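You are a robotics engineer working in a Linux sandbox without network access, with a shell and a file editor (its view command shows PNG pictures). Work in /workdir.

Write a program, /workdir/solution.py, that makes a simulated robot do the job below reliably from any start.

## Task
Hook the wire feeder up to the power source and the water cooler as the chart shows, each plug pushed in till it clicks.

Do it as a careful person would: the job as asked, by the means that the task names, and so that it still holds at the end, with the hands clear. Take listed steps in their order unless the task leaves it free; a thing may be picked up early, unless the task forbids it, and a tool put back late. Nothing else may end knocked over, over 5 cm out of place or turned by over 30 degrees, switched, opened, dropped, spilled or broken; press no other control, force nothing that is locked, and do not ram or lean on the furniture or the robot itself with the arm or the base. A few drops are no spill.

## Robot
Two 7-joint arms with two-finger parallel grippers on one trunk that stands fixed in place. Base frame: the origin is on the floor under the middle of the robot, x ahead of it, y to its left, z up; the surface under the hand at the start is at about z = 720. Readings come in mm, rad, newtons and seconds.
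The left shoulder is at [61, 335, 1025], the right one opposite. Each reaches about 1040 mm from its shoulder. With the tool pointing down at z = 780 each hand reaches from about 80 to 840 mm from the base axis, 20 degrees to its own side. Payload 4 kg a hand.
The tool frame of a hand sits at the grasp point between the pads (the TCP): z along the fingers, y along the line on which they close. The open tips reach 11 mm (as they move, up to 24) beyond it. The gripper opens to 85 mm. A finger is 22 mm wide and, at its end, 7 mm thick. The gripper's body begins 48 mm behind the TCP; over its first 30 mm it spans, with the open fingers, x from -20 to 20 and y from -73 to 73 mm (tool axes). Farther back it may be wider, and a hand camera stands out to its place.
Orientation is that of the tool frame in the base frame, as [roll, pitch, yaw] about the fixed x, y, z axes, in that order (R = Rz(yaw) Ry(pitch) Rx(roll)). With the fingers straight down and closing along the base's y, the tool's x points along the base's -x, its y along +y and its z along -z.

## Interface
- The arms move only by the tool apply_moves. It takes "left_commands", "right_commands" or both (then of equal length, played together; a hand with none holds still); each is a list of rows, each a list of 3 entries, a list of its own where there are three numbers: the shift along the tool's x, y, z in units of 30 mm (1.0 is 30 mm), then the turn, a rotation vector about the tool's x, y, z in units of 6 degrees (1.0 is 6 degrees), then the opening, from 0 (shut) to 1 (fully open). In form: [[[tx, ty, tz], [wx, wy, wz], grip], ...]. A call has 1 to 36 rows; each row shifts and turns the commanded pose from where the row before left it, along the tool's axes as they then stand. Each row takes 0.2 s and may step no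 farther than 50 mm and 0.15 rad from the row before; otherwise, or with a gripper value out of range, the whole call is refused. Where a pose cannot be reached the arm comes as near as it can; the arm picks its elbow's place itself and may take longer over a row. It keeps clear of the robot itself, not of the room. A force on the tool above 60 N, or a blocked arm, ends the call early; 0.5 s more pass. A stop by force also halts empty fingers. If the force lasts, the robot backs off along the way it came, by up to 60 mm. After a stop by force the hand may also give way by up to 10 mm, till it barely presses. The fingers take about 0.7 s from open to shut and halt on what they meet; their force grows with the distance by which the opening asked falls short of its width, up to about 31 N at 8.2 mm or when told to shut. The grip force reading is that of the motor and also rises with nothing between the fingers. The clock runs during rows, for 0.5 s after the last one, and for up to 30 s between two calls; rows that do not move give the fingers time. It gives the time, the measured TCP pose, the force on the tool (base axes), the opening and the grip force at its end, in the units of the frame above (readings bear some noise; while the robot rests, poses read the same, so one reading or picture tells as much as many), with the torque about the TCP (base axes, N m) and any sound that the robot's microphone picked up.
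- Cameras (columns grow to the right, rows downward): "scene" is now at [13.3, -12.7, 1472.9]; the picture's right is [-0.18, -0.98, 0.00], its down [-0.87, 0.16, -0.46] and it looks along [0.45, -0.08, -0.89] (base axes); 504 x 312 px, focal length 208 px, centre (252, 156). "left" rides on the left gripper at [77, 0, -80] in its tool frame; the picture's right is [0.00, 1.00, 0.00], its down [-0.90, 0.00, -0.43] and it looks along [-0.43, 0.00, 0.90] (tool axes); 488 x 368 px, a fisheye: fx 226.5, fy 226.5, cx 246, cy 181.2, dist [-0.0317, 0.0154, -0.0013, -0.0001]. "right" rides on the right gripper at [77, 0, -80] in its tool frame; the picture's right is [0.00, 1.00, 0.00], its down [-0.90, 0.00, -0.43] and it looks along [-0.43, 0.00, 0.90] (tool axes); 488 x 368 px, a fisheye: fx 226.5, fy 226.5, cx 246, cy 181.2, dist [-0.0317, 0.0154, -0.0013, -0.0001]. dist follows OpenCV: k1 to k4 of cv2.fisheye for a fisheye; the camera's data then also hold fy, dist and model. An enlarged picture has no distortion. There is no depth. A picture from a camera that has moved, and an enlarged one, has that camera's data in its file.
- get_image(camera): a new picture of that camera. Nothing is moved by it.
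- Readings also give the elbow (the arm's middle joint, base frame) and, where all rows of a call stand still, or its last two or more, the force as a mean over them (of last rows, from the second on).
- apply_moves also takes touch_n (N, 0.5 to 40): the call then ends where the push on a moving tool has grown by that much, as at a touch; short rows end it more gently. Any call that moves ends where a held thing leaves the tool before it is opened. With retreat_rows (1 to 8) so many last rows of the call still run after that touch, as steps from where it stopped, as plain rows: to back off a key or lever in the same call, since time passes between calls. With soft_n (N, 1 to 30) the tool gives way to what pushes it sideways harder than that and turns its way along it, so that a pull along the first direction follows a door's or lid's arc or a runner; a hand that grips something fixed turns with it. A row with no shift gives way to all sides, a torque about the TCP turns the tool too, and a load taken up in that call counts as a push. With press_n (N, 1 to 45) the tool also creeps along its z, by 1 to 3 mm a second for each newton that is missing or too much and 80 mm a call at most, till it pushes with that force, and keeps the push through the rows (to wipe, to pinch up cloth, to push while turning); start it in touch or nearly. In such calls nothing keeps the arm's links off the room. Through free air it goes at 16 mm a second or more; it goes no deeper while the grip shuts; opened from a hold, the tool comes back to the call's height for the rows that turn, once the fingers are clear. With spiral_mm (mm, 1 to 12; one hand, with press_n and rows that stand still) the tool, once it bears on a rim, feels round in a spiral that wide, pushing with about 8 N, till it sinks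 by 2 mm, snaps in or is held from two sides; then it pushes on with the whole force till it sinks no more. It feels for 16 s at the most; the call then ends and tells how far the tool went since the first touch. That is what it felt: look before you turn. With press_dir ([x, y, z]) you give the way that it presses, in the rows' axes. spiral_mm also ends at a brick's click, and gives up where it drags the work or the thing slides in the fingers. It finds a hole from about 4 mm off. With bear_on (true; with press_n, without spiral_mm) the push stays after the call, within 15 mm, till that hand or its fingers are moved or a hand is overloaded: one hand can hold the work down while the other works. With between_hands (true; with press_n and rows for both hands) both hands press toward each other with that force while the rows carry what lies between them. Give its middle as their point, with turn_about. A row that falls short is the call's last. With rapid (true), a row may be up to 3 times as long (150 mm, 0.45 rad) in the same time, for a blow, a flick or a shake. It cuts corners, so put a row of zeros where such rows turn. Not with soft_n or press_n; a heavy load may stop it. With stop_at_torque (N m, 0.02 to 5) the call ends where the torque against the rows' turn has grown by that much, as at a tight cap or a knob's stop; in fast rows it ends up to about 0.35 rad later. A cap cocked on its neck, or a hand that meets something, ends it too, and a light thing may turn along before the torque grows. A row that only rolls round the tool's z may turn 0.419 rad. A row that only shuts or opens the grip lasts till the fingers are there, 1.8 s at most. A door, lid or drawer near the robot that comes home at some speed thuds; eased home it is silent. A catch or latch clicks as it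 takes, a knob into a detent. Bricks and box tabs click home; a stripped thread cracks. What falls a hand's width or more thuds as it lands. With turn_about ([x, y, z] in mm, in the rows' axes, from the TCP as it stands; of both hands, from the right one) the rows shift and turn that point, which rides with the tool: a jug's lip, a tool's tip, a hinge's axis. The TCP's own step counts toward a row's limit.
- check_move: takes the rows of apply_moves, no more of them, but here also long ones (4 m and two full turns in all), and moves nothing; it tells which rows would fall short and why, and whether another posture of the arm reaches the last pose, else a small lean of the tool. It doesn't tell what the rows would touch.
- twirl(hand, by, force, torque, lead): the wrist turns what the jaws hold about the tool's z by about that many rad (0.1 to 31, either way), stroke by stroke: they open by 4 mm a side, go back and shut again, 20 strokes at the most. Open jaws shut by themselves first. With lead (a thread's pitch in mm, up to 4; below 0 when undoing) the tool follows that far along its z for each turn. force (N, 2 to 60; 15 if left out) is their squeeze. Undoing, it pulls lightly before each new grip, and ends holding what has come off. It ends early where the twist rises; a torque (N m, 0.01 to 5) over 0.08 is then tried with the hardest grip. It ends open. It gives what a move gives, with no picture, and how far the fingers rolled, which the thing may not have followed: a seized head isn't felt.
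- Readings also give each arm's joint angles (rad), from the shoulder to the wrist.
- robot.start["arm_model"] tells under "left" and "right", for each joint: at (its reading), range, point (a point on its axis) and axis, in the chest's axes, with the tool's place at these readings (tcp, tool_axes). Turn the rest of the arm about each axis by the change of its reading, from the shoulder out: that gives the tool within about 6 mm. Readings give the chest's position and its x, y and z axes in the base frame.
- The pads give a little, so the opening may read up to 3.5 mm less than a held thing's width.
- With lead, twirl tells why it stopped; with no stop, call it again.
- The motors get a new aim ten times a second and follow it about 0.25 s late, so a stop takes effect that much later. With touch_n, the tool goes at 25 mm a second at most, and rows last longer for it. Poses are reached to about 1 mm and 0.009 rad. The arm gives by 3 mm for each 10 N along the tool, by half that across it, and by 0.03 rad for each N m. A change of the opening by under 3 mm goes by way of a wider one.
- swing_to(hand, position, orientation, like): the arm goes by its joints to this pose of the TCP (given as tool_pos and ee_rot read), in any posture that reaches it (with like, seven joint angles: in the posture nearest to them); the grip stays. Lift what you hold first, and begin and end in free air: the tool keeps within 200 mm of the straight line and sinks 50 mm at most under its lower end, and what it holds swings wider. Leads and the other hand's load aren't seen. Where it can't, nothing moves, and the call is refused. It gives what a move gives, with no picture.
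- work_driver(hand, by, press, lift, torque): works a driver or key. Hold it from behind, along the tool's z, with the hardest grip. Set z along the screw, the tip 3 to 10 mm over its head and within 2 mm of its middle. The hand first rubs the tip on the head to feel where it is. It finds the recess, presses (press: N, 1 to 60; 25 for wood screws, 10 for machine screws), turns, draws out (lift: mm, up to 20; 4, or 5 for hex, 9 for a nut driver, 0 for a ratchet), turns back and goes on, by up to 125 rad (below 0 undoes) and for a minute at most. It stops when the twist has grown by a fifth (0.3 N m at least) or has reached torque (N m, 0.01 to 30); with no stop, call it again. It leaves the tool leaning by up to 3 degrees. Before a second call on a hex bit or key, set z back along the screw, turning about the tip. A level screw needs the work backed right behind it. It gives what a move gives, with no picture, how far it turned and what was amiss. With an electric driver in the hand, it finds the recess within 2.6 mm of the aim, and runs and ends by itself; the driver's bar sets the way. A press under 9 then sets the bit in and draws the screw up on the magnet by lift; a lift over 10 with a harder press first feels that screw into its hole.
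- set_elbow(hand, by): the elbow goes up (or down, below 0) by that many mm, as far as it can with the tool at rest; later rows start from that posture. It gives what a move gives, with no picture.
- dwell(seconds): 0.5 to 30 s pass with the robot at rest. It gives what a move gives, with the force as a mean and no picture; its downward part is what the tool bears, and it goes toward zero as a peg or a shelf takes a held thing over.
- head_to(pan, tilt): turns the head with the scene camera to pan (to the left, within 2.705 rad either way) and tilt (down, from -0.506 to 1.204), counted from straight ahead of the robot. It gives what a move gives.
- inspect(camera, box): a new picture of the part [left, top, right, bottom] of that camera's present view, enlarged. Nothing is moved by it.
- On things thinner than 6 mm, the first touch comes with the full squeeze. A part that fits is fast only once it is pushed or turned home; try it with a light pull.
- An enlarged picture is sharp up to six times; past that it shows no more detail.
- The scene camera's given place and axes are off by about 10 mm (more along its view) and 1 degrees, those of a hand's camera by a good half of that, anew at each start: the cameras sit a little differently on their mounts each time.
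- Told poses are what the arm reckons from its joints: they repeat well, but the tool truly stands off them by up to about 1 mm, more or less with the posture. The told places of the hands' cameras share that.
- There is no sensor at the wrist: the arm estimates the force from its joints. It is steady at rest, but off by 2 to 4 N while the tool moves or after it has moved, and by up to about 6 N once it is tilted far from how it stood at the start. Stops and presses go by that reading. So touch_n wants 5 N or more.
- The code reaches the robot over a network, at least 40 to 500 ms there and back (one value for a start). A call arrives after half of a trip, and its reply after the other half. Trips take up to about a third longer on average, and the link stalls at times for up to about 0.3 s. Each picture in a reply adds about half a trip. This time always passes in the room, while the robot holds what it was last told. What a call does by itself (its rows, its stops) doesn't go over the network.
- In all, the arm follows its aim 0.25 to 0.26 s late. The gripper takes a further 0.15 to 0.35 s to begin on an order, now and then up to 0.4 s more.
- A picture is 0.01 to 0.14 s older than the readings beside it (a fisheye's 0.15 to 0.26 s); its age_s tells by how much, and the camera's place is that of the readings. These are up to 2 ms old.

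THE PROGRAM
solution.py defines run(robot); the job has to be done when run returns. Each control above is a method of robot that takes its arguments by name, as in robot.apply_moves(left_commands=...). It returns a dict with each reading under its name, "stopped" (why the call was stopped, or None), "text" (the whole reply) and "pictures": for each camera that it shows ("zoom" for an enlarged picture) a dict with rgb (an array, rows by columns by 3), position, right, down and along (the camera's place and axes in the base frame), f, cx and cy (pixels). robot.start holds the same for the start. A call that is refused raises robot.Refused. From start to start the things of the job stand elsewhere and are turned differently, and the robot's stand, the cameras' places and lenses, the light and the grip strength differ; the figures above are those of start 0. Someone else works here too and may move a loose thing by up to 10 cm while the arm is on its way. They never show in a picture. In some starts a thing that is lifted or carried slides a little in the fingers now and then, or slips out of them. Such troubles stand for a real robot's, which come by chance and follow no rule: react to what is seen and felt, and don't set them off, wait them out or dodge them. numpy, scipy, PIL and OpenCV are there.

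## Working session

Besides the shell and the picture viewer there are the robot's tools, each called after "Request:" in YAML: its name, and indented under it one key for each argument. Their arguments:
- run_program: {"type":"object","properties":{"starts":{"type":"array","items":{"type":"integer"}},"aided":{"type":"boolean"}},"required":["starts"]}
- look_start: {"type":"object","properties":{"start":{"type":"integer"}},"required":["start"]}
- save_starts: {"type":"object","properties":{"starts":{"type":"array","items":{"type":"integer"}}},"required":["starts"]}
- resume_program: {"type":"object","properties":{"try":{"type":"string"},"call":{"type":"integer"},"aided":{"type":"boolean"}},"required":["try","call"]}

Start 0 reads:
time: 0.0
left_tool_pos: [448.9, 97.8, 1029.7]
left_ee_rot: [3.14, 0.0, -3.14]
left_force: [0.0, 0.0, 0.0]
left_ft_torque: [0.0, 0.0, 0.0]
left_gripper_width: 85.1
left_finger_force: 0.0
left_joint angles: [0.195, 0.412, -0.513, 1.449, 0.204, 1.335, 2.421]
left_elbow: [223.9, 303.8, 1412.0]
right_tool_pos: [462.0, -286.9, 1062.2]
right_ee_rot: [3.141, 0.0, -3.142]
right_force: [0.0, 0.0, 0.0]
right_ft_torque: [0.0, 0.0, 0.0]
right_gripper_width: 85.1
right_finger_force: 0.0
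right_joint angles: [-0.735, 0.595, -1.44, 1.515, 0.59, 1.543, 2.445]
right_elbow: [223.8, -493.2, 1376.9]
chest position: [0.2, -0.0, 1024.7]
chest axes: [[1.0, 0.0004, 0.0], [-0.0004, 1.0, 0.0], [0.0, 0.0, 1.0]]
head pan, tilt: [-0.182, 1.094]
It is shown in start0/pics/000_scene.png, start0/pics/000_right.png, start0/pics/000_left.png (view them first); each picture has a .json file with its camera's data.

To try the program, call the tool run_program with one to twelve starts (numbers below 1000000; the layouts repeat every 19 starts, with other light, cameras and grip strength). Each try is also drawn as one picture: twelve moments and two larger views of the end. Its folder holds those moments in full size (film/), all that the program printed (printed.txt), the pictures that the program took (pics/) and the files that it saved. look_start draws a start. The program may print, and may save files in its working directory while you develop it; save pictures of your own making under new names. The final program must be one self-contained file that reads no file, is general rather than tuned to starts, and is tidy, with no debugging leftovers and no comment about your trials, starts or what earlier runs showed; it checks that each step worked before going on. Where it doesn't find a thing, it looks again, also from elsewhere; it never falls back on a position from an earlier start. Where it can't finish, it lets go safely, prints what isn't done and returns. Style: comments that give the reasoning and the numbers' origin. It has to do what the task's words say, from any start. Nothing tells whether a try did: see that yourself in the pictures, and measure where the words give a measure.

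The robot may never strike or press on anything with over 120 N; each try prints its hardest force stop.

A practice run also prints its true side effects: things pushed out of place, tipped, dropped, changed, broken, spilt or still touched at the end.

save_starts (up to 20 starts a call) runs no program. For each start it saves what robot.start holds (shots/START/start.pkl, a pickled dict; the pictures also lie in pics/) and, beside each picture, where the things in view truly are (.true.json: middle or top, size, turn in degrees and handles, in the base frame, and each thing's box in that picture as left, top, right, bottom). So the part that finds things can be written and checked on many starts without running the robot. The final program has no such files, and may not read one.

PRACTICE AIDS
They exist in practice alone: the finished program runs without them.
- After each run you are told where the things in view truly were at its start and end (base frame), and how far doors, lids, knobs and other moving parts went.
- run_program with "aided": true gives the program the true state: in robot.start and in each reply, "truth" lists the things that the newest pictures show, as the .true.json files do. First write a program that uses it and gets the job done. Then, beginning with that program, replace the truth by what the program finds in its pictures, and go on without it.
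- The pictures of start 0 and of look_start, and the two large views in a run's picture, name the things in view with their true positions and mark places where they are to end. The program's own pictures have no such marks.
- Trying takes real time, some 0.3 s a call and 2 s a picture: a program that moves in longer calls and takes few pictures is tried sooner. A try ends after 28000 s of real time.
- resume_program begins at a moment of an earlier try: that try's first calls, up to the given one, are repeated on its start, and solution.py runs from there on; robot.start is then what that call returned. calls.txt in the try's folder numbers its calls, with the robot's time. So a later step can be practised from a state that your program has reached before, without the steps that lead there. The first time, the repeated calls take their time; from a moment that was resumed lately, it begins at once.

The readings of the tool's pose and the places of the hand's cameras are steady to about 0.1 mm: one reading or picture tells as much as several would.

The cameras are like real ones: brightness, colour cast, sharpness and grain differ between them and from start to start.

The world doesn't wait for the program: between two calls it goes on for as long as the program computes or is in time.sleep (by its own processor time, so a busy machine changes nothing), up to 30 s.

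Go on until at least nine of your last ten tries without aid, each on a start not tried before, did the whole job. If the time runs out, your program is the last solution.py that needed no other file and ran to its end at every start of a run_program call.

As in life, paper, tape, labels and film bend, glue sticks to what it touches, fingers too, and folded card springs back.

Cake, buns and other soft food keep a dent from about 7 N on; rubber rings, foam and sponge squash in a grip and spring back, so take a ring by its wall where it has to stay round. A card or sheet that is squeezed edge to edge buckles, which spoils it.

```bash
cd /workdir; ls -laR . | head -50; cat start0/pics/*.json; nproc; free -g; python3 -V
```

```text
.:
total 16
drwxr-xr-x  4 agent agent 4096 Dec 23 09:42 .
drwxr-xr-x 22 root  root  4096 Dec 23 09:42 ..
drwxr-xr-x  2 agent agent 4096 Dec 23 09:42 pics
drwxr-xr-x  3 agent agent 4096 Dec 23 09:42 start0

./pics:
total 8
drwxr-xr-x 2 agent agent 4096 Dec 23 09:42 .
drwxr-xr-x 4 agent agent 4096 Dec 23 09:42 ..

./start0:
total 12
drwxr-xr-x 3 agent agent 4096 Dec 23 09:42 .
drwxr-xr-x 4 agent agent 4096 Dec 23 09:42 ..
drwxr-xr-x 2 agent agent 4096 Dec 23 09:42 pics

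./start0/pics:
total 772
drwxr-xr-x 2 agent agent   4096 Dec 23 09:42 .
drwxr-xr-x 3 agent agent   4096 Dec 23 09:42 ..
-rw-r--r-- 1 agent agent    270 Jan  1  1970 000_left.json
-rw-r--r-- 1 agent agent 263984 Jan  1  1970 000_left.png
-rw-r--r-- 1 agent agent    269 Jan  1  1970 000_right.json
-rw-r--r-- 1 agent agent 237801 Jan  1  1970 000_right.png
-rw-r--r-- 1 agent agent    194 Jan  1  1970 000_scene.json
-rw-r--r-- 1 agent agent 260433 Jan  1  1970 000_scene.png
{"position": [373.1, 97.2, 1109.9], "right": [-0.0008, 1.0, 0.0019], "down": [0.9025, -0.0001, 0.4308], "along": [0.4308, 0.002, -0.9025], "f": 226.5, "cx": 246.0, "cy": 181.2, "fy": 226.5, "dist": [-0.0317, 0.0154, -0.0013, -0.0001], "model": "fisheye", "age_s": 0.186}{"position": [384.7, -288.3, 1142.3], "right": [0.0009, 1.0, 0.0005], "down": [0.902, -0.001, 0.4318], "along": [0.4318, 0.0002, -0.902], "f": 226.5, "cx": 246.0, "cy": 181.2, "fy": 226.5, "dist": [-0.0317, 0.0154, -0.0013, -0.0001], "model": "fisheye", "age_s": 0.222}{"position": [13.3, -12.7, 1472.9], "right": [-0.18, -0.9837, 0.0], "down": [-0.8742, 0.1599, -0.4586], "along": [0.4511, -0.0825, -0.8887], "f": 208.3, "cx": 252.0, "cy": 156.0, "age_s": 0.119}2
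               total        used        free      shared  buff/cache   available
Mem:               3           0           3           0           0           3
Swap:              0           0           0
Python 3.13.15
```

View /workdir/start0/pics/000_scene.png

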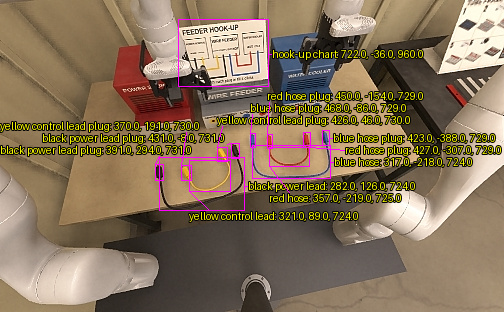

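View /workdir/start0/pics/000_right.png

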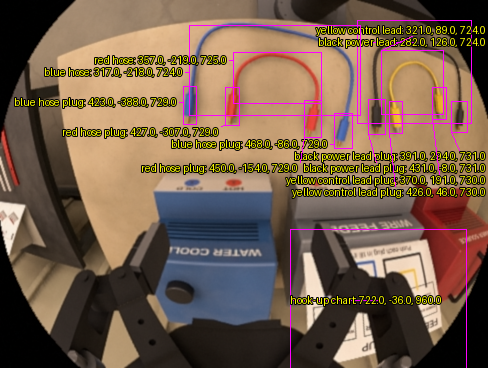

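View /workdir/start0/pics/000_left.png

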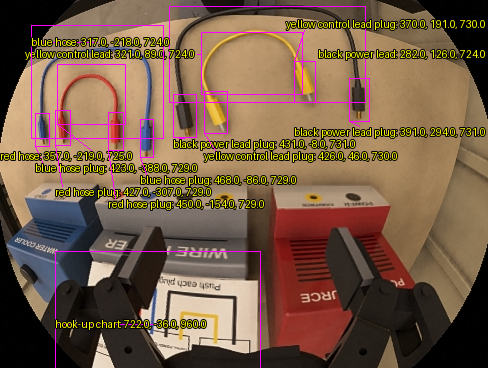

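Request:
save_starts:
  starts: [0,1,2,3,4,5,6,7,8,9,10,11,12,13,14,15,16,17,18]

```text
shots/0: start.pkl, pics/000_scene.true.json, pics/000_right.true.json, pics/000_left.true.json
shots/1: start.pkl, pics/000_scene.true.json, pics/000_right.true.json, pics/000_left.true.json
shots/2: start.pkl, pics/000_scene.true.json, pics/000_right.true.json, pics/000_left.true.json
shots/3: start.pkl, pics/000_scene.true.json, pics/000_right.true.json, pics/000_left.true.json
shots/4: start.pkl, pics/000_scene.true.json, pics/000_right.true.json, pics/000_left.true.json
shots/5: start.pkl, pics/000_scene.true.json, pics/000_right.true.json, pics/000_left.true.json
shots/6: start.pkl, pics/000_scene.true.json, pics/000_right.true.json, pics/000_left.true.json
shots/7: start.pkl, pics/000_scene.true.json, pics/000_right.true.json, pics/000_left.true.json
shots/8: start.pkl, pics/000_scene.true.json, pics/000_right.true.json, pics/000_left.true.json
shots/9: start.pkl, pics/000_scene.true.json, pics/000_right.true.json, pics/000_left.true.json
shots/10: start.pkl, pics/000_scene.true.json, pics/000_right.true.json, pics/000_left.true.json
shots/11: start.pkl, pics/000_scene.true.json, pics/000_right.true.json, pics/000_left.true.json
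shots/12: start.pkl, pics/000_scene.true.json, pics/000_right.true.json, pics/000_left.true.json
shots/13: start.pkl, pics/000_scene.true.json, pics/000_right.true.json, pics/000_left.true.json
shots/14: start.pkl, pics/000_scene.true.json, pics/000_right.true.json, pics/000_left.true.json
shots/15: start.pkl, pics/000_scene.true.json, pics/000_right.true.json, pics/000_left.true.json
shots/16: start.pkl, pics/000_scene.true.json, pics/000_right.true.json, pics/000_left.true.json
shots/17: start.pkl, pics/000_scene.true.json, pics/000_right.true.json, pics/000_left.true.json
shots/18: start.pkl, pics/000_scene.true.json, pics/000_right.true.json, pics/000_left.true.json
```

```bash
cd /workdir; ls -R shots/0; cat shots/0/pics/000_scene.true.json; echo; python3 -c "
import pickle,pprint
d=pickle.load(open('shots/0/start.pkl','rb'))
for k,v in d.items():
    if k=='pictures':
        for c,p in v.items(): print(c,{a:(b if a!='rgb' else b.shape) for a,b in p.items()})
    else: print(k,':',v)
"; pip list 2>/dev/null
```

```text
shots/0:
pics
start.pkl

shots/0/pics:
000_left.json
000_left.png
000_left.true.json
000_right.json
000_right.png
000_right.true.json
000_scene.json
000_scene.png
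000_scene.true.json
{"time_s": 0.0, "things": [{"name": "black power lead", "centre": [282.0, 126.0, 724.0], "corners": [[249.0, 257.0, 724.0], [285.0, -10.0, 724.0], [398.0, -13.0, 731.0], [358.0, 290.0, 731.0]], "top_z": 731.0, "box": [159, 157, 244, 210]}, {"name": "black power lead plug", "centre": [391.0, 294.0, 731.0], "size": [22.0, 22.0, 71.0], "yaw": -82.0, "tilt": 90, "foot_top_z": [720.0, 742.0], "box": [155, 164, 163, 180]}, {"name": "black power lead plug", "centre": [431.0, -8.0, 731.0], "size": [22.0, 22.0, 71.0], "yaw": -82.0, "tilt": 90, "foot_top_z": [720.0, 742.0], "box": [231, 143, 239, 158]}, {"name": "yellow control lead", "centre": [321.0, 89.0, 724.0], "corners": [[294.0, 144.0, 723.0], [337.0, 31.0, 723.0], [394.0, 34.0, 730.0], [339.0, 179.0, 730.0]], "top_z": 730.0, "box": [189, 160, 230, 191]}, {"name": "yellow control lead plug", "centre": [370.0, 191.0, 730.0], "size": [20.0, 20.0, 71.0], "yaw": -69.0, "tilt": 90, "foot_top_z": [720.0, 740.0], "box": [181, 165, 191, 180]}, {"name": "yellow control lead plug", "centre": [426.0, 46.0, 730.0], "size": [20.0, 20.0, 71.0], "yaw": -69.0, "tilt": 90, "foot_top_z": [720.0, 740.0], "box": [217, 147, 227, 161]}, {"name": "blue hose", "centre": [317.0, -218.0, 724.0], "corners": [[281.0, -347.0, 724.0], [389.0, -383.0, 729.0], [435.0, -81.0, 729.0], [321.0, -83.0, 724.0]], "top_z": 729.0, "box": [252, 145, 330, 178]}, {"name": "blue hose plug", "centre": [423.0, -388.0, 729.0], "size": [18.0, 18.0, 71.0], "yaw": -99.0, "tilt": 90, "foot_top_z": [720.0, 738.0], "box": [322, 130, 329, 145]}, {"name": "blue hose plug", "centre": [468.0, -86.0, 729.0], "size": [18.0, 18.0, 71.0], "yaw": -99.0, "tilt": 90, "foot_top_z": [720.0, 738.0], "box": [250, 133, 255, 147]}, {"name": "red hose", "centre": [357.0, -219.0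, 725.0], "corners": [[343.0, -279.0, 724.0], [394.0, -303.0, 729.0], [417.0, -149.0, 729.0], [361.0, -158.0, 724.0]], "top_z": 729.0, "box": [269, 147, 309, 166]}, {"name": "red hose plug", "centre": [427.0, -307.0, 729.0], "size": [18.0, 18.0, 71.0], "yaw": -98.0, "tilt": 90, "foot_top_z": [720.0, 738.0], "box": [303, 132, 310, 147]}, {"name": "red hose plug", "centre": [450.0, -154.0, 729.0], "size": [18.0, 18.0, 71.0], "yaw": -98.0, "tilt": 90, "foot_top_z": [720.0, 738.0], "box": [267, 134, 272, 148]}, {"name": "hook-up chart", "centre": [722.0, -36.0, 960.0], "size": [300.0, 143.0, 179.0], "yaw": -91.0, "tilt": 0, "foot_top_z": [870.0, 1049.0], "box": [178, 19, 268, 86]}]}
stopped : None
text : time: 0.0
left_tool_pos: [448.9, 97.8, 1029.7]
left_ee_rot: [3.14, 0.0, -3.14]
left_force: [0.0, 0.0, 0.0]
left_ft_torque: [0.0, 0.0, 0.0]
left_gripper_width: 85.1
left_finger_force: 0.0
left_joint angles: [0.195, 0.412, -0.513, 1.449, 0.204, 1.335, 2.421]
left_elbow: [223.9, 303.8, 1412.0]
right_tool_pos: [462.0, -286.9, 1062.2]
right_ee_rot: [3.141, 0.0, -3.142]
right_force: [0.0, 0.0, 0.0]
right_ft_torque: [0.0, 0.0, 0.0]
right_gripper_width: 85.1
right_finger_force: 0.0
right_joint angles: [-0.735, 0.595, -1.44, 1.515, 0.59, 1.543, 2.445]
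right_elbow: [223.8, -493.2, 1376.9]
chest position: [0.2, -0.0, 1024.7]
chest axes: [[1.0, 0.0004, 0.0], [-0.0004, 1.0, 0.0], [0.0, 0.0, 1.0]]
head pan, tilt: [-0.182, 1.094]
time : 0.0
left_tool_pos : [448.9, 97.8, 1029.7]
left_ee_rot : [3.14, 0.0, -3.14]
left_force : [0.0, 0.0, 0.0]
left_ft_torque : [0.0, 0.0, 0.0]
left_gripper_width : 85.1
left_finger_force : 0.0
left_joint angles : [0.195, 0.412, -0.513, 1.449, 0.204, 1.335, 2.421]
left_elbow : [223.9, 303.8, 1412.0]
right_tool_pos : [462.0, -286.9, 1062.2]
right_ee_rot : [3.141, 0.0, -3.142]
right_force : [0.0, 0.0, 0.0]
right_ft_torque : [0.0, 0.0, 0.0]
right_gripper_width : 85.1
right_finger_force : 0.0
right_joint angles : [-0.735, 0.595, -1.44, 1.515, 0.59, 1.543, 2.445]
right_elbow : [223.8, -493.2, 1376.9]
chest position : [0.2, -0.0, 1024.7]
chest axes : [[1.0, 0.0004, 0.0], [-0.0004, 1.0, 0.0], [0.0, 0.0, 1.0]]
head pan, tilt : [-0.182, 1.094]
scene {'position': array([  13.3,  -12.7, 1472.9]), 'right': array([-0.18  , -0.9837,  0.    ]), 'down': array([-0.8742,  0.1599, -0.4586]), 'along': array([ 0.4511, -0.0825, -0.8887]), 'f': 208.3, 'cx': 252.0, 'cy': 156.0, 'age_s': 0.119, 'rgb': (312, 504, 3)}
right {'position': array([ 384.7, -288.3, 1142.3]), 'right': array([9.e-04, 1.e+00, 5.e-04]), 'down': array([ 0.902 , -0.001 ,  0.4318]), 'along': array([ 4.318e-01,  2.000e-04, -9.020e-01]), 'f': 226.5, 'cx': 246.0, 'cy': 181.2, 'fy': 226.5, 'dist': array([-0.0317,  0.0154, -0.0013, -0.0001]), 'model': 'fisheye', 'age_s': 0.222, 'rgb': (368, 488, 3)}
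left {'position': array([ 373.1,   97.2, 1109.9]), 'right': array([-8.0e-04,  1.0e+00,  1.9e-03]), 'down': array([ 9.025e-01, -1.000e-04,  4.308e-01]), 'along': array([ 0.4308,  0.002 , -0.9025]), 'f': 226.5, 'cx': 246.0, 'cy': 181.2, 'fy': 226.5, 'dist': array([-0.0317,  0.0154, -0.0013, -0.0001]), 'model': 'fisheye', 'age_s': 0.186, 'rgb': (368, 488, 3)}
arm_model : {'left': {'at': [0.19495, 0.4119, -0.5133, 1.44897, 0.20473, 1.33518, 2.4206], 'range': [[-3.05433, 3.05433], [-2.19911, 2.19911], [-3.05433, 3.05433], [0.03491, 2.53073], [-3.05433, 3.05433], [-2.04204, 2.04204], [-3.05433, 3.05433]], 'point': [[60.0, 330.0, -128.4], [61.0, 335.3, 0.0], [144.9, 325.2, 192.8], [223.6, 304.0, 386.8], [372.1, 165.5, 339.1], [449.4, 97.5, 314.3], [449.2, 97.6, 146.8]], 'axis': [[0.0, 0.0, -1.0], [0.1936, 0.9811, 0.0], [0.3928, -0.0775, 0.9164], [0.6102, 0.7675, -0.1966], [0.7307, -0.641, -0.2347], [0.6597, 0.7516, 0.0011], [-0.0002, 0.0016, -1.0]], 'slides': [False, False, False, False, False, False, False], 'tcp': [449.2, 97.8, 4.8], 'tool_axes': [[-1.0, -0.0006, 0.0002], [-0.0006, 1.0, 0.0016], [-0.0002, 0.0016, -1.0]]}, 'right': {'at': [-0.73513, 0.59568, -1.43955, 1.51495, 0.59027, 1.54287, 2.44521], 'range': [[-3.05433, 3.05433], [-2.19911, 2.19911], [-3.05433, 3.05433], [0.03491, 2.53073], [-3.05433, 3.05433], [-2.04204, 2.04204], [-3.05433, 3.05433]], 'point': [[60.0, -330.0, -128.4], [56.4, -334.0, 0.0], [139.7, -417.9, 174.2], [223.9, -492.9, 351.9], [380.5, -355.2, 349.7], [461.7, -287.2, 346.9], [461.7, -287.0, 179.4]], 'axis': [[0.0, 0.0, 1.0], [0.6706, 0.7418, 0.0], [-0.4162, 0.3762, -0.8278], [-0.521, 0.6474, 0.5562], [-0.7673, -0.6407, 0.0271], [-0.641, 0.7676, -0.0003], [-0.0008, -0.0003, 1.0]], 'slides': [False, False, False, False, False, False, False], 'tcp':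 [461.8, -287.0, 37.4], 'tool_axes': [[-1.0, 0.0007, -0.0008], [0.0007, 1.0, 0.0003], [0.0008, 0.0003, -1.0]]}}
```

```bash
cd /workdir; mkdir -p v; python3 -c "
import cv2,numpy as np
for g in range(2):
    ims=[cv2.imread(f'shots/{i}/pics/000_scene.png') if i<19 else np.zeros((312,504,3),np.uint8) for i in range(g*12,g*12+12)]
    rows=[np.hstack(ims[r*3:r*3+3]) for r in range(4 if g==0 else 3)]
    cv2.imwrite(f'v/scenes{g}.png',np.vstack(rows))
"
```

```text
(no output)
```

View /workdir/v/scenes0.png

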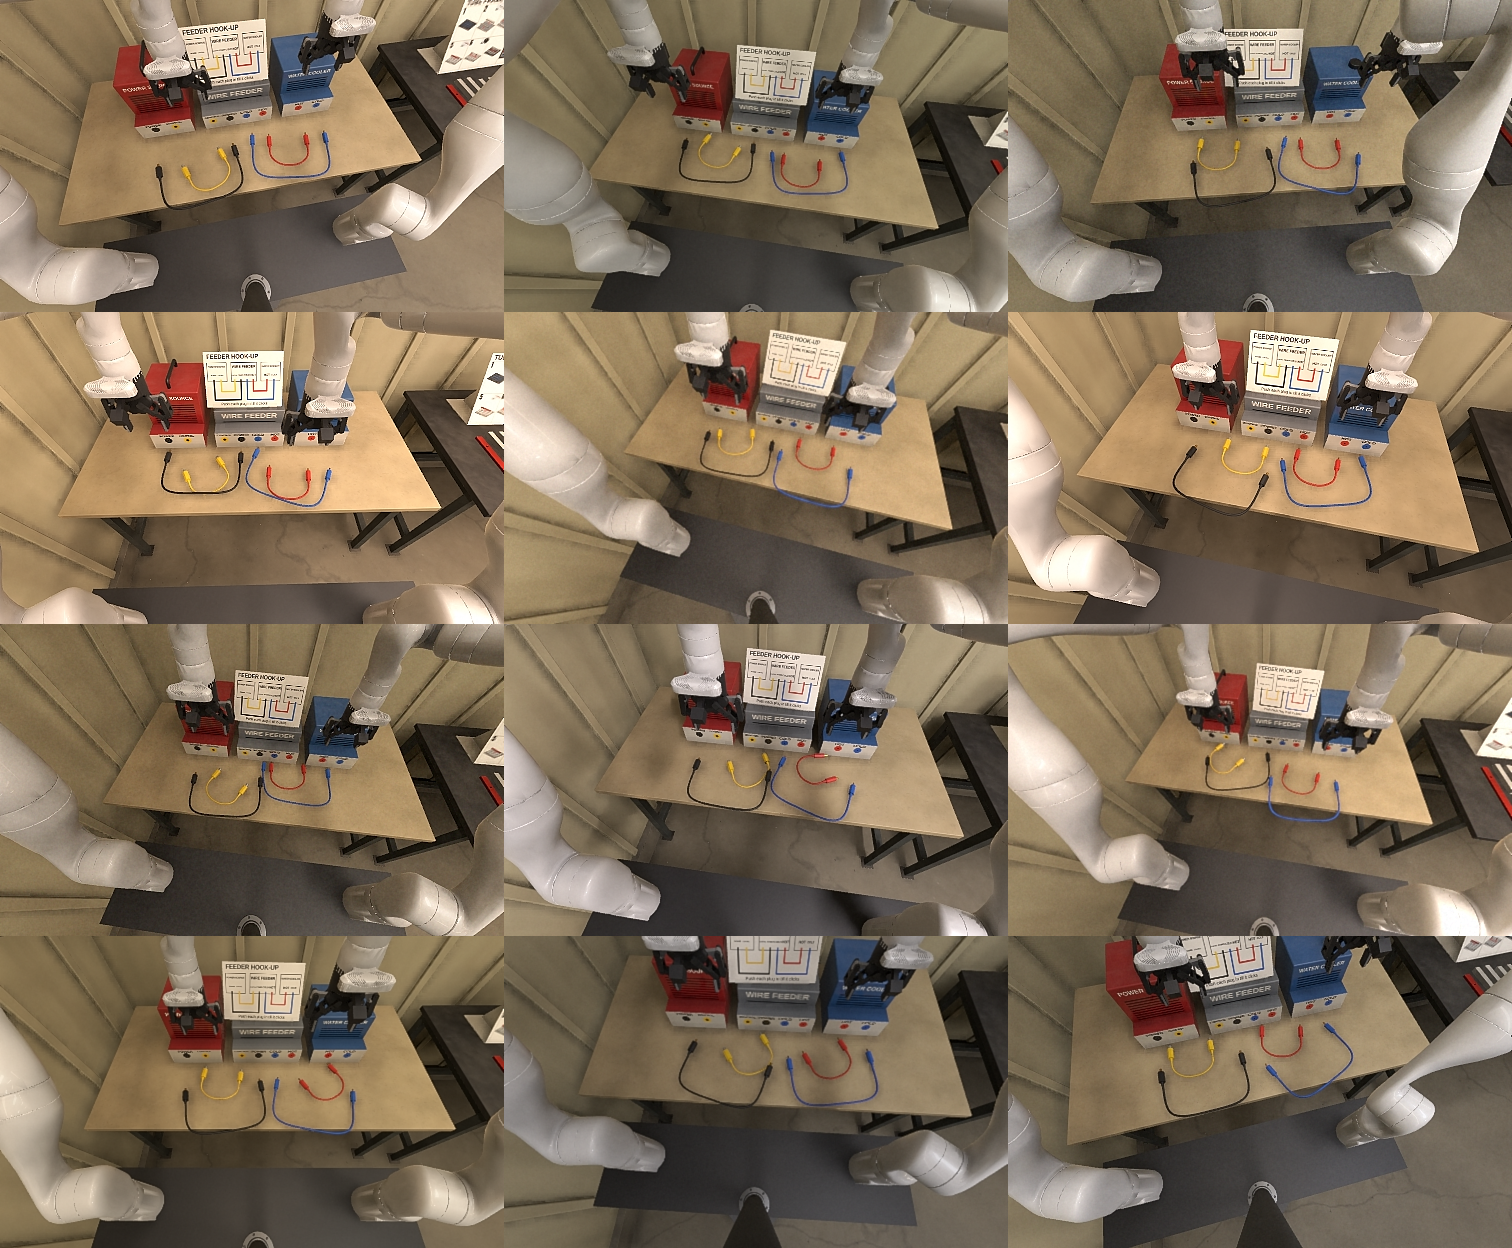

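View /workdir/v/scenes1.png

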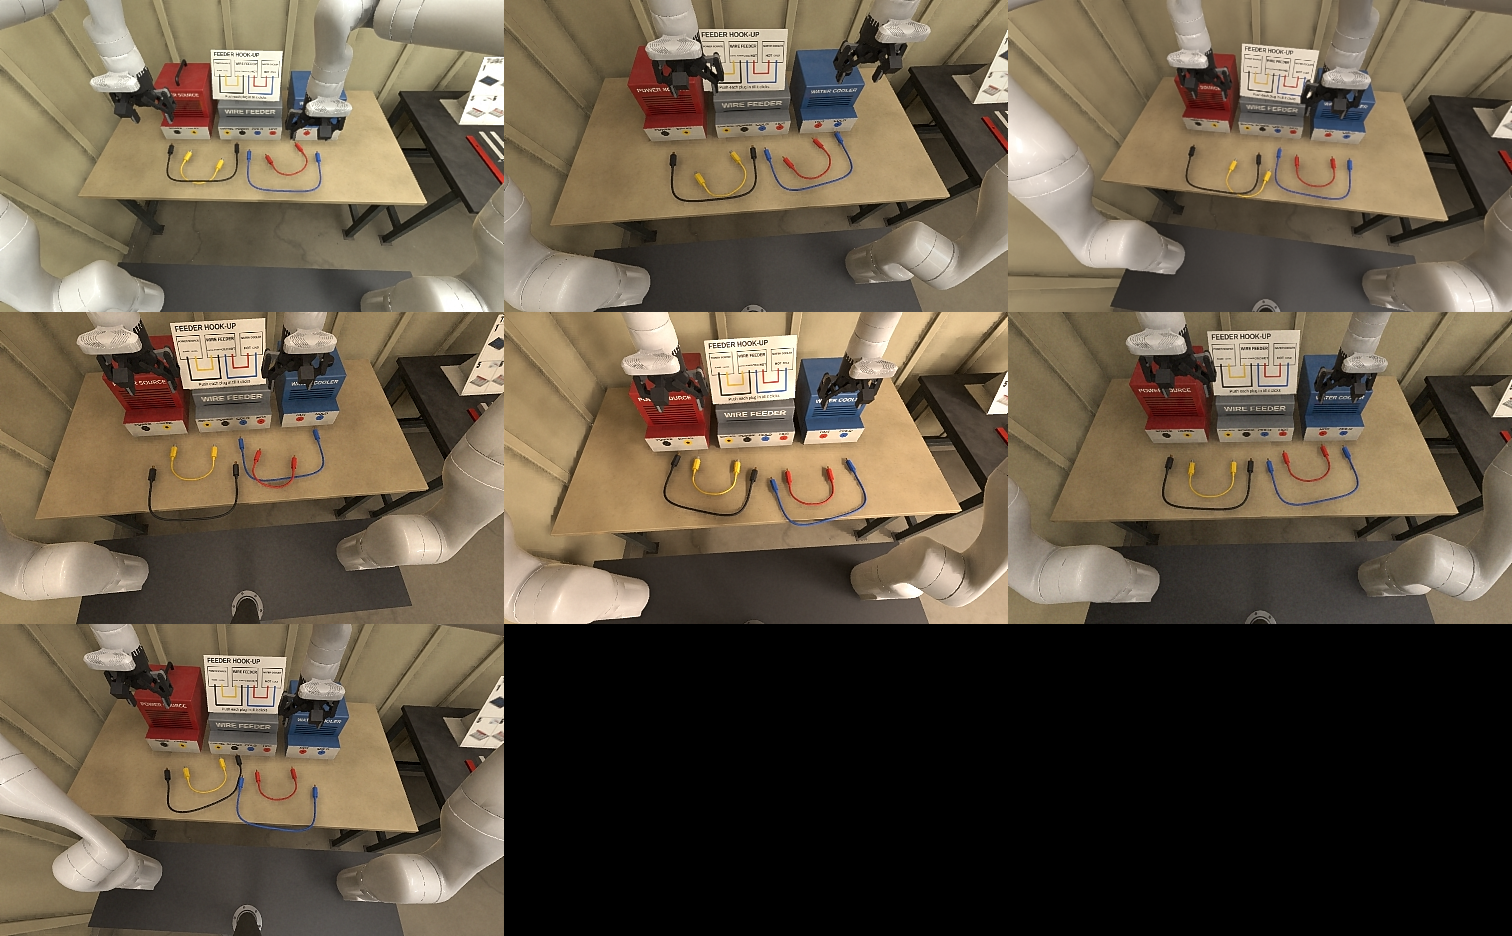

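```bash
cd /workdir; python3 -c "
import json,numpy as np
for i in range(19):
    t=json.load(open(f'shots/{i}/pics/000_scene.true.json'))['things']
    print(i)
    for x in t:
        if 'plug' in x['name'] or 'chart' in x['name']: print('   ',x['name'],x['centre'],x.get('yaw'),x.get('tilt'),x.get('size'))
" | head -200
cat > solution.py <<'E'
import numpy as np
from scipy.spatial.transform import Rotation as Rot
def run(robot):
    r=robot.inspect(camera='scene',box=[195,10,295,90])
    r=robot.inspect(camera='scene',box=[140,100,230,150])
    r=robot.inspect(camera='scene',box=[205,100,295,150])
    r=robot.inspect(camera='scene',box=[280,100,370,150])
    print(r['text']); print({k:v for k,v in r['pictures']['zoom'].items() if k!='rgb'}, r['pictures']['zoom']['rgb'].shape)
    r=robot.get_image(camera='left')
    print(r['text'])
    r=robot.inspect(camera='left',box=[150,60,400,260])
    print(r['text']); print({k:v for k,v in r['pictures']['zoom'].items() if k!='rgb'}, r['pictures']['zoom']['rgb'].shape)
    print([a for a in dir(robot) if not a.startswith('_')])
E
```

```text
0
    black power lead plug [391.0, 294.0, 731.0] -82.0 90 [22.0, 22.0, 71.0]
    black power lead plug [431.0, -8.0, 731.0] -82.0 90 [22.0, 22.0, 71.0]
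    yellow control lead plug [370.0, 191.0, 730.0] -69.0 90 [20.0, 20.0, 71.0]
    yellow control lead plug [426.0, 46.0, 730.0] -69.0 90 [20.0, 20.0, 71.0]
    blue hose plug [423.0, -388.0, 729.0] -99.0 90 [18.0, 18.0, 71.0]
    blue hose plug [468.0, -86.0, 729.0] -99.0 90 [18.0, 18.0, 71.0]
    red hose plug [427.0, -307.0, 729.0] -98.0 90 [18.0, 18.0, 71.0]
    red hose plug [450.0, -154.0, 729.0] -98.0 90 [18.0, 18.0, 71.0]
    hook-up chart [722.0, -36.0, 960.0] -91.0 0 [300.0, 143.0, 179.0]
1
    black power lead plug [518.0, 390.0, 731.0] -85.0 90 [22.0, 22.0, 71.0]
    black power lead plug [543.0, 86.0, 731.0] -85.0 90 [22.0, 22.0, 71.0]
    yellow control lead plug [563.0, 303.0, 730.0] -108.0 90 [20.0, 20.0, 71.0]
    yellow control lead plug [514.0, 156.0, 730.0] -108.0 90 [20.0, 20.0, 71.0]
    blue hose plug [560.0, -304.0, 729.0] -81.0 90 [18.0, 18.0, 71.0]
    blue hose plug [514.0, -2.0, 729.0] -81.0 90 [18.0, 18.0, 71.0]
    red hose plug [498.0, -205.0, 729.0] -94.0 90 [18.0, 18.0, 71.0]
    red hose plug [508.0, -51.0, 729.0] -94.0 90 [18.0, 18.0, 71.0]
    hook-up chart [764.0, 37.0, 960.0] -89.0 0 [300.0, 143.0, 179.0]
2
    black power lead plug [417.0, 224.0, 731.0] -82.0 90 [22.0, 22.0, 71.0]
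    black power lead plug [463.0, -78.0, 731.0] -81.0 90 [22.0, 22.0, 71.0]
    yellow control lead plug [531.0, 205.0, 730.0] -98.0 90 [20.0, 20.0, 71.0]
    yellow control lead plug [511.0, 52.0, 730.0] -98.0 90 [20.0, 20.0, 71.0]
    blue hose plug [415.0, -435.0, 729.0] -110.0 90 [18.0, 18.0, 71.0]
    blue hose plug [517.0, -148.0, 729.0] -110.0 90 [18.0, 18.0, 71.0]
    red hose plug [489.0, -371.0, 729.0] -95.0 90 [18.0, 18.0, 71.0]
    red hose plug [503.0, -216.0, 729.0] -95.0 90 [18.0, 18.0, 71.0]
    hook-up chart [773.0, -70.0, 960.0] -93.0 0 [300.0, 143.0, 179.0]
3
    black power lead plug [657.0, 348.0, 731.0] -93.0 90 [22.0, 22.0, 71.0]
    black power lead plug [647.0, 44.0, 731.0] -93.0 90 [22.0, 22.0, 71.0]
    yellow control lead plug [558.0, 256.0, 730.0] -65.0 90 [20.0, 20.0, 71.0]
    yellow control lead plug [625.0, 127.0, 730.0] -59.0 90 [20.0, 20.0, 71.0]
    blue hose plug [553.0, -302.0, 729.0] -113.0 90 [18.0, 18.0, 71.0]
    blue hose plug [670.0, -21.0, 729.0] -113.0 90 [18.0, 18.0, 71.0]
    red hose plug [552.0, -222.0, 729.0] -97.0 90 [18.0, 18.0, 71.0]
    red hose plug [571.0, -68.0, 729.0] -97.0 90 [18.0, 18.0, 71.0]
4
    black power lead plug [529.0, 400.0, 731.0] -87.0 90 [22.0, 22.0, 71.0]
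    black power lead plug [548.0, 95.0, 731.0] -86.0 90 [22.0, 22.0, 71.0]
    yellow control lead plug [555.0, 349.0, 730.0] -75.0 90 [20.0, 20.0, 71.0]
    yellow control lead plug [595.0, 199.0, 730.0] -75.0 90 [20.0, 20.0, 71.0]
    blue hose plug [492.0, -255.0, 729.0] -93.0 90 [18.0, 18.0, 71.0]
    blue hose plug [508.0, 49.0, 729.0] -93.0 90 [18.0, 18.0, 71.0]
    red hose plug [587.0, -178.0, 729.0] -93.0 90 [18.0, 18.0, 71.0]
    red hose plug [595.0, -23.0, 729.0] -93.0 90 [18.0, 18.0, 71.0]
    hook-up chart [842.0, 46.0, 960.0] -93.0 0 [300.0, 143.0, 179.0]
5
    black power lead plug [533.0, 366.0, 731.0] -103.0 90 [22.0, 22.0, 71.0]
    black power lead plug [464.0, 68.0, 731.0] -103.0 90 [22.0, 22.0, 71.0]
    yellow control lead plug [597.0, 242.0, 730.0] -93.0 90 [20.0, 20.0, 71.0]
    yellow control lead plug [589.0, 87.0, 730.0] -93.0 90 [20.0, 20.0, 71.0]
    blue hose plug [624.0, -284.0, 729.0] -75.0 90 [18.0, 18.0, 71.0]
    blue hose plug [543.0, 10.0, 729.0] -75.0 90 [18.0, 18.0, 71.0]
    red hose plug [589.0, -190.0, 729.0] -96.0 90 [18.0, 18.0, 71.0]
    red hose plug [605.0, -36.0, 729.0] -96.0 90 [18.0, 18.0, 71.0]
    hook-up chart [831.0, 48.0, 960.0] -89.0 0 [300.0, 143.0, 179.0]
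6
    black power lead plug [465.0, 327.0, 731.0] -87.0 90 [22.0, 22.0, 71.0]
    black power lead plug [484.0, 23.0, 731.0] -86.0 90 [22.0, 22.0, 71.0]
    yellow control lead plug [504.0, 234.0, 730.0] -117.0 90 [20.0, 20.0, 71.0]
    yellow control lead plug [434.0, 96.0, 730.0] -117.0 90 [20.0, 20.0, 71.0]
    blue hose plug [572.0, -290.0, 729.0] -91.0 90 [18.0, 18.0, 71.0]
    blue hose plug [576.0, 15.0, 729.0] -90.0 90 [18.0, 18.0, 71.0]
    red hose plug [583.0, -175.0, 729.0] -87.0 90 [18.0, 18.0, 71.0]
    red hose plug [574.0, -21.0, 729.0] -87.0 90 [18.0, 18.0, 71.0]
    hook-up chart [781.0, 23.0, 960.0] -93.0 0 [300.0, 143.0, 179.0]
7
    black power lead plug [579.0, 325.0, 731.0] -93.0 90 [22.0, 22.0, 71.0]
    black power lead plug [561.0, 21.0, 731.0] -93.0 90 [22.0, 22.0, 71.0]
    yellow control lead plug [587.0, 184.0, 730.0] -65.0 90 [20.0, 20.0, 71.0]
    yellow control lead plug [651.0, 43.0, 730.0] -66.0 90 [20.0, 20.0, 71.0]
    blue hose plug [541.0, -310.0, 729.0] -106.0 90 [18.0, 18.0, 71.0]
    blue hose plug [645.0, -30.0, 729.0] -108.0 90 [18.0, 18.0, 71.0]
    red hose plug [578.0, -230.0, 729.0] -155.0 90 [18.0, 18.0, 71.0]
    red hose plug [701.0, -186.0, 729.0] -170.0 90 [18.0, 18.0, 71.0]
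    hook-up chart [888.0, 10.0, 960.0] -93.0 0 [300.0, 143.0, 179.0]
8
    black power lead plug [573.0, 381.0, 731.0] -76.0 90 [22.0, 22.0, 71.0]
    black power lead plug [645.0, 85.0, 731.0] -76.0 90 [22.0, 22.0, 71.0]
    yellow control lead plug [674.0, 349.0, 730.0] -123.0 90 [20.0, 20.0, 71.0]
    yellow control lead plug [589.0, 219.0, 730.0] -123.0 90 [20.0, 20.0, 71.0]
    blue hose plug [523.0, -249.0, 730.0] -85.0 90 [18.0, 18.0, 71.0]
    blue hose plug [501.0, 52.0, 730.0] -87.0 90 [18.0, 18.0, 71.0]
    red hose plug [555.0, -164.0, 729.0] -102.0 90 [18.0, 18.0, 71.0]
    red hose plug [587.0, -12.0, 729.0] -102.0 90 [18.0, 18.0, 71.0]
9
    black power lead plug [440.0, 283.0, 731.0] -81.0 90 [22.0, 22.0, 71.0]
    black power lead plug [487.0, -19.0, 731.0] -81.0 90 [22.0, 22.0, 71.0]
    yellow control lead plug [550.0, 221.0, 730.0] -97.0 90 [20.0, 20.0, 71.0]
    yellow control lead plug [533.0, 67.0, 730.0] -97.0 90 [20.0, 20.0, 71.0]
    blue hose plug [439.0, -383.0, 729.0] -101.0 90 [18.0, 18.0, 71.0]
    blue hose plug [497.0, -84.0, 729.0] -101.0 90 [18.0, 18.0, 71.0]
    red hose plug [575.0, -328.0, 729.0] -59.0 90 [18.0, 18.0, 71.0]
    red hose plug [495.0, -195.0, 729.0] -59.0 90 [18.0, 18.0, 71.0]
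    hook-up chart [782.0, -24.0, 960.0] -92.0 0 [300.0, 143.0, 179.0]
10
    black power lead plug [467.0, 265.0, 731.0] -107.0 90 [22.0, 22.0, 71.0]
    black power lead plug [380.0, -27.0, 731.0] -107.0 90 [22.0, 22.0, 71.0]
    yellow control lead plug [438.0, 128.0, 730.0] -61.0 90 [20.0, 20.0, 71.0]
    yellow control lead plug [514.0, -7.0, 730.0] -60.0 90 [20.0, 20.0, 71.0]
    blue hose plug [463.0, -406.0, 729.0] -81.0 90 [18.0, 18.0, 71.0]
    blue hose plug [415.0, -104.0, 729.0] -81.0 90 [18.0, 18.0, 71.0]
    red hose plug [511.0, -307.0, 729.0] -64.0 90 [18.0, 18.0, 71.0]
    red hose plug [442.0, -168.0, 729.0] -64.0 90 [18.0, 18.0, 71.0]
    hook-up chart [724.0, -19.0, 960.0] -87.0 0 [300.0, 143.0, 179.0]
11
    black power lead plug [421.0, 259.0, 731.0] -89.0 90 [22.0, 22.0, 71.0]
    black power lead plug [424.0, -46.0, 731.0] -89.0 90 [22.0, 22.0, 71.0]
    yellow control lead plug [512.0, 216.0, 730.0] -91.0 90 [20.0, 20.0, 71.0]
    yellow control lead plug [510.0, 61.0, 730.0] -91.0 90 [20.0, 20.0, 71.0]
    blue hose plug [476.0, -418.0, 729.0] -66.0 90 [18.0, 18.0, 71.0]
    blue hose plug [350.0, -140.0, 729.0] -66.0 90 [18.0, 18.0, 71.0]
    red hose plug [487.0, -299.0, 729.0] -104.0 90 [18.0, 18.0, 71.0]
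    red hose plug [526.0, -149.0, 729.0] -104.0 90 [18.0, 18.0, 71.0]
    hook-up chart [716.0, -71.0, 960.0] -89.0 0 [300.0, 143.0, 179.0]
12
    black power lead plug [641.0, 418.0, 731.0] -86.0 90 [22.0, 22.0, 71.0]
    black power lead plug [653.0, 114.0, 731.0] -86.0 90 [22.0, 22.0, 71.0]
    yellow control lead plug [604.0, 332.0, 730.0] -107.0 90 [20.0, 20.0, 71.0]
    yellow control lead plug [561.0, 183.0, 730.0] -107.0 90 [20.0, 20.0, 71.0]
    blue hose plug [609.0, -248.0, 729.0] -91.0 90 [18.0, 18.0, 71.0]
    blue hose plug [615.0, 57.0, 729.0] -91.0 90 [18.0, 18.0, 71.0]
    red hose plug [664.0, -170.0, 729.0] -62.0 90 [18.0, 18.0, 71.0]
    red hose plug [593.0, -33.0, 729.0] -63.0 90 [18.0, 18.0, 71.0]
13
    black power lead plug [467.0, 266.0, 731.0] -88.0 90 [22.0, 22.0, 71.0]
    black power lead plug [478.0, -39.0, 731.0] -88.0 90 [22.0, 22.0, 71.0]
    yellow control lead plug [381.0, 162.0, 730.0] -58.0 90 [20.0, 20.0, 71.0]
    yellow control lead plug [464.0, 31.0, 730.0] -58.0 90 [20.0, 20.0, 71.0]
    blue hose plug [529.0, -393.0, 729.0] -78.0 90 [18.0, 18.0, 71.0]
    blue hose plug [467.0, -94.0, 729.0] -78.0 90 [18.0, 18.0, 71.0]
    red hose plug [507.0, -301.0, 729.0] -59.0 90 [18.0, 18.0, 71.0]
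    red hose plug [427.0, -169.0, 729.0] -59.0 90 [18.0, 18.0, 71.0]
    hook-up chart [738.0, -21.0, 960.0] -92.0 0 [300.0, 143.0, 179.0]
14
    black power lead plug [484.0, 396.0, 731.0] -87.0 90 [22.0, 22.0, 71.0]
    black power lead plug [476.0, 90.0, 731.0] -85.0 90 [22.0, 22.0, 71.0]
    yellow control lead plug [432.0, 197.0, 730.0] -103.0 90 [20.0, 20.0, 71.0]
    yellow control lead plug [398.0, 45.0, 730.0] -106.0 90 [20.0, 20.0, 71.0]
    blue hose plug [496.0, -300.0, 729.0] -95.0 90 [18.0, 18.0, 71.0]
    blue hose plug [520.0, 4.0, 729.0] -95.0 90 [18.0, 18.0, 71.0]
    red hose plug [495.0, -230.0, 729.0] -87.0 90 [18.0, 18.0, 71.0]
    red hose plug [487.0, -75.0, 729.0] -87.0 90 [18.0, 18.0, 71.0]
    hook-up chart [770.0, 45.0, 960.0] -94.0 0 [300.0, 143.0, 179.0]
15
    black power lead plug [385.0, 315.0, 731.0] -91.0 90 [22.0, 22.0, 71.0]
    black power lead plug [379.0, 10.0, 731.0] -91.0 90 [22.0, 22.0, 71.0]
    yellow control lead plug [473.0, 245.0, 730.0] -94.0 90 [20.0, 20.0, 71.0]
    yellow control lead plug [461.0, 90.0, 730.0] -94.0 90 [20.0, 20.0, 71.0]
    blue hose plug [514.0, -321.0, 729.0] -86.0 90 [18.0, 18.0, 71.0]
    blue hose plug [493.0, -16.0, 729.0] -86.0 90 [18.0, 18.0, 71.0]
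    red hose plug [392.0, -209.0, 730.0] -103.0 87 [18.0, 18.0, 71.0]
    red hose plug [433.0, -75.0, 730.0] -112.0 87 [18.0, 18.0, 71.0]
    hook-up chart [722.0, 29.0, 960.0] -89.0 0 [300.0, 143.0, 179.0]
16
    black power lead plug [512.0, 266.0, 731.0] -106.0 90 [22.0, 22.0, 71.0]
    black power lead plug [429.0, -27.0, 731.0] -106.0 90 [22.0, 22.0, 71.0]
    yellow control lead plug [489.0, 188.0, 730.0] -98.0 90 [20.0, 20.0, 71.0]
    yellow control lead plug [466.0, 34.0, 730.0] -98.0 90 [20.0, 20.0, 71.0]
    blue hose plug [451.0, -395.0, 729.0] -78.0 90 [18.0, 18.0, 71.0]
    blue hose plug [386.0, -97.0, 729.0] -78.0 90 [18.0, 18.0, 71.0]
    red hose plug [417.0, -309.0, 729.0] -90.0 90 [18.0, 18.0, 71.0]
    red hose plug [416.0, -154.0, 729.0] -90.0 90 [18.0, 18.0, 71.0]
    hook-up chart [730.0, -40.0, 960.0] -87.0 0 [300.0, 143.0, 179.0]
17
    black power lead plug [465.0, 330.0, 731.0] -94.0 90 [22.0, 22.0, 71.0]
    black power lead plug [444.0, 26.0, 731.0] -94.0 90 [22.0, 22.0, 71.0]
    yellow control lead plug [440.0, 244.0, 730.0] -90.0 90 [20.0, 20.0, 71.0]
    yellow control lead plug [440.0, 89.0, 730.0] -90.0 90 [20.0, 20.0, 71.0]
    blue hose plug [503.0, -346.0, 729.0] -79.0 90 [18.0, 18.0, 71.0]
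    blue hose plug [445.0, -47.0, 729.0] -79.0 90 [18.0, 18.0, 71.0]
    red hose plug [509.0, -262.0, 729.0] -79.0 90 [18.0, 18.0, 71.0]
    red hose plug [480.0, -109.0, 729.0] -79.0 90 [18.0, 18.0, 71.0]
    hook-up chart [737.0, 5.0, 960.0] -89.0 0 [300.0, 143.0, 179.0]
18
    black power lead plug [437.0, 362.0, 731.0] -72.0 90 [22.0, 22.0, 71.0]
    black power lead plug [530.0, 72.0, 731.0] -73.0 90 [22.0, 22.0, 71.0]
    yellow control lead plug [451.0, 285.0, 730.0] -69.0 90 [20.0, 20.0, 71.0]
    yellow control lead plug [508.0, 141.0, 730.0] -69.0 90 [20.0, 20.0, 71.0]
    blue hose plug [393.0, -252.0, 729.0] -95.0 90 [18.0, 18.0, 71.0]
    blue hose plug [419.0, 52.0, 729.0] -95.0 90 [18.0, 18.0, 71.0]
    red hose plug [477.0, -168.0, 729.0] -80.0 90 [18.0, 18.0, 71.0]
    red hose plug [451.0, -15.0, 729.0] -81.0 90 [18.0, 18.0, 71.0]
    hook-up chart [739.0, 54.0, 960.0] -88.0 0 [300.0, 143.0, 179.0]
```

Request:
run_program:
  starts: [16]

```text
start 16: the program ran to its end; ended at 3 s after 6 calls; force stops 0; side effects: none; picture: runs/002_start16/film.png
truly, at the start (base frame, mm): black power lead middle [346.0, 155.0, 725.0]; black power lead plug middle [512.0, 266.0, 731.0], turned -106.0 degrees; black power lead plug middle [429.0, -27.0, 731.0], turned -106.0 degrees; yellow control lead middle [396.0, 123.0, 724.0]; yellow control lead plug middle [489.0, 188.0, 730.0], turned -98.0 degrees; yellow control lead plug middle [466.0, 34.0, 730.0], turned -98.0 degrees; blue hose middle [292.0, -274.0, 724.0]; blue hose plug middle [451.0, -395.0, 729.0], turned -78.0 degrees; blue hose plug middle [386.0, -97.0, 729.0], turned -78.0 degrees; red hose middle [335.0, -232.0, 725.0]; red hose plug middle [417.0,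 -309.0, 729.0], turned -90.0 degrees; red hose plug middle [416.0, -154.0, 729.0], turned -90.0 degrees; hook-up chart middle [730.0, -40.0, 960.0], turned -87.0 degrees
truly, at the end (base frame, mm): black power lead middle [346.0, 155.0, 725.0]; black power lead plug middle [512.0, 266.0, 731.0], turned -106.0 degrees; black power lead plug middle [429.0, -27.0, 731.0], turned -106.0 degrees; yellow control lead middle [396.0, 123.0, 724.0]; yellow control lead plug middle [489.0, 188.0, 730.0], turned -98.0 degrees; yellow control lead plug middle [466.0, 34.0, 730.0], turned -98.0 degrees; blue hose middle [292.0, -274.0, 724.0]; blue hose plug middle [451.0, -395.0, 729.0], turned -78.0 degrees; blue hose plug middle [386.0, -97.0, 729.0], turned -78.0 degrees; red hose middle [335.0, -232.0, 725.0]; red hose plug middle [417.0, -309.0, 729.0], turned -90.0 degrees; red hose plug middle [416.0, -154.0, 729.0], turned -90.0 degrees; hook-up chart middle [730.0, -40.0, 960.0], turned -87.0 degrees
5.60 times; it has an f, cx and cy of its own
{'position': array([  18.7,   -4.7, 1476.9]), 'right': array([-0.0636, -0.998 ,  0.    ]), 'down': array([-0.8599,  0.0548, -0.5074]), 'along': array([ 0.5064, -0.0323, -0.8617]), 'f': 1281.8, 'cx': -156.8, 'cy': 329.6, 'age_s': 0.038} (312, 504, 3)
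taken
1.47 times; it has an f, cx and cy of its own
{'position': array([ 358.9,  144.1, 1159.5]), 'right': array([6.e-04, 1.e+00, 5.e-04]), 'down': array([ 9.024e-01, -7.000e-04,  4.310e-01]), 'along': array([ 4.310e-01,  1.000e-04, -9.024e-01]), 'f': 333.6, 'cx': 171.1, 'cy': 294.1, 'age_s': 0.222} (488, 488, 3)
['Refused', 'start']
```

```bash
cd /workdir; ls -R runs/002_start16; cat runs/002_start16/calls.txt; cat runs/002_start16/printed.txt; python3 -c "
import cv2,glob,numpy as np
fs=sorted(glob.glob('runs/002_start16/pics/*zoom*.png'))
print(fs)
ims=[cv2.imread(f) for f in fs]
print([i.shape for i in ims])
def pad(i):
    o=np.zeros((504,504,3),np.uint8);o[:i.shape[0],:i.shape[1]]=i;return o
ims=[pad(i) for i in ims]+[np.zeros((504,504,3),np.uint8)]
cv2.imwrite('v/a.png',np.vstack([np.hstack(ims[:3]),np.hstack(ims[3:6])]))
"
```

```text
runs/002_start16:
calls.txt
film
film.png
pics
printed.txt
solution.py

runs/002_start16/film:
00_0s.png
01_0s.png
02_0s.png
03_0s.png
04_0s.png
05_0s.png
06_3s.png
07_3s.png
08_3s.png
09_3s.png
10_3s.png
11_3s.png

runs/002_start16/pics:
000_left.json
000_left.png
000_right.json
000_right.png
000_scene.json
000_scene.png
001_zoom.json
001_zoom.png
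002_zoom.json
002_zoom.png
003_zoom.json
003_zoom.png
004_zoom.json
004_zoom.png
005_left.json
005_left.png
006_zoom.json
006_zoom.png
1 0.2 s inspect
2 0.7 s inspect
3 1.3 s inspect
4 1.8 s inspect
5 2.4 s get_image
6 2.9 s inspect
5.60 times; it has an f, cx and cy of its own
{'position': array([  18.7,   -4.7, 1476.9]), 'right': array([-0.0636, -0.998 ,  0.    ]), 'down': array([-0.8599,  0.0548, -0.5074]), 'along': array([ 0.5064, -0.0323, -0.8617]), 'f': 1281.8, 'cx': -156.8, 'cy': 329.6, 'age_s': 0.038} (312, 504, 3)
taken
1.47 times; it has an f, cx and cy of its own
{'position': array([ 358.9,  144.1, 1159.5]), 'right': array([6.e-04, 1.e+00, 5.e-04]), 'down': array([ 9.024e-01, -7.000e-04,  4.310e-01]), 'along': array([ 4.310e-01,  1.000e-04, -9.024e-01]), 'f': 333.6, 'cx': 171.1, 'cy': 294.1, 'age_s': 0.222} (488, 488, 3)
['Refused', 'start']
['runs/002_start16/pics/001_zoom.png', 'runs/002_start16/pics/002_zoom.png', 'runs/002_start16/pics/003_zoom.png', 'runs/002_start16/pics/004_zoom.png', 'runs/002_start16/pics/006_zoom.png']
[(312, 504, 3), (312, 504, 3), (312, 504, 3), (312, 504, 3), (488, 488, 3)]
```

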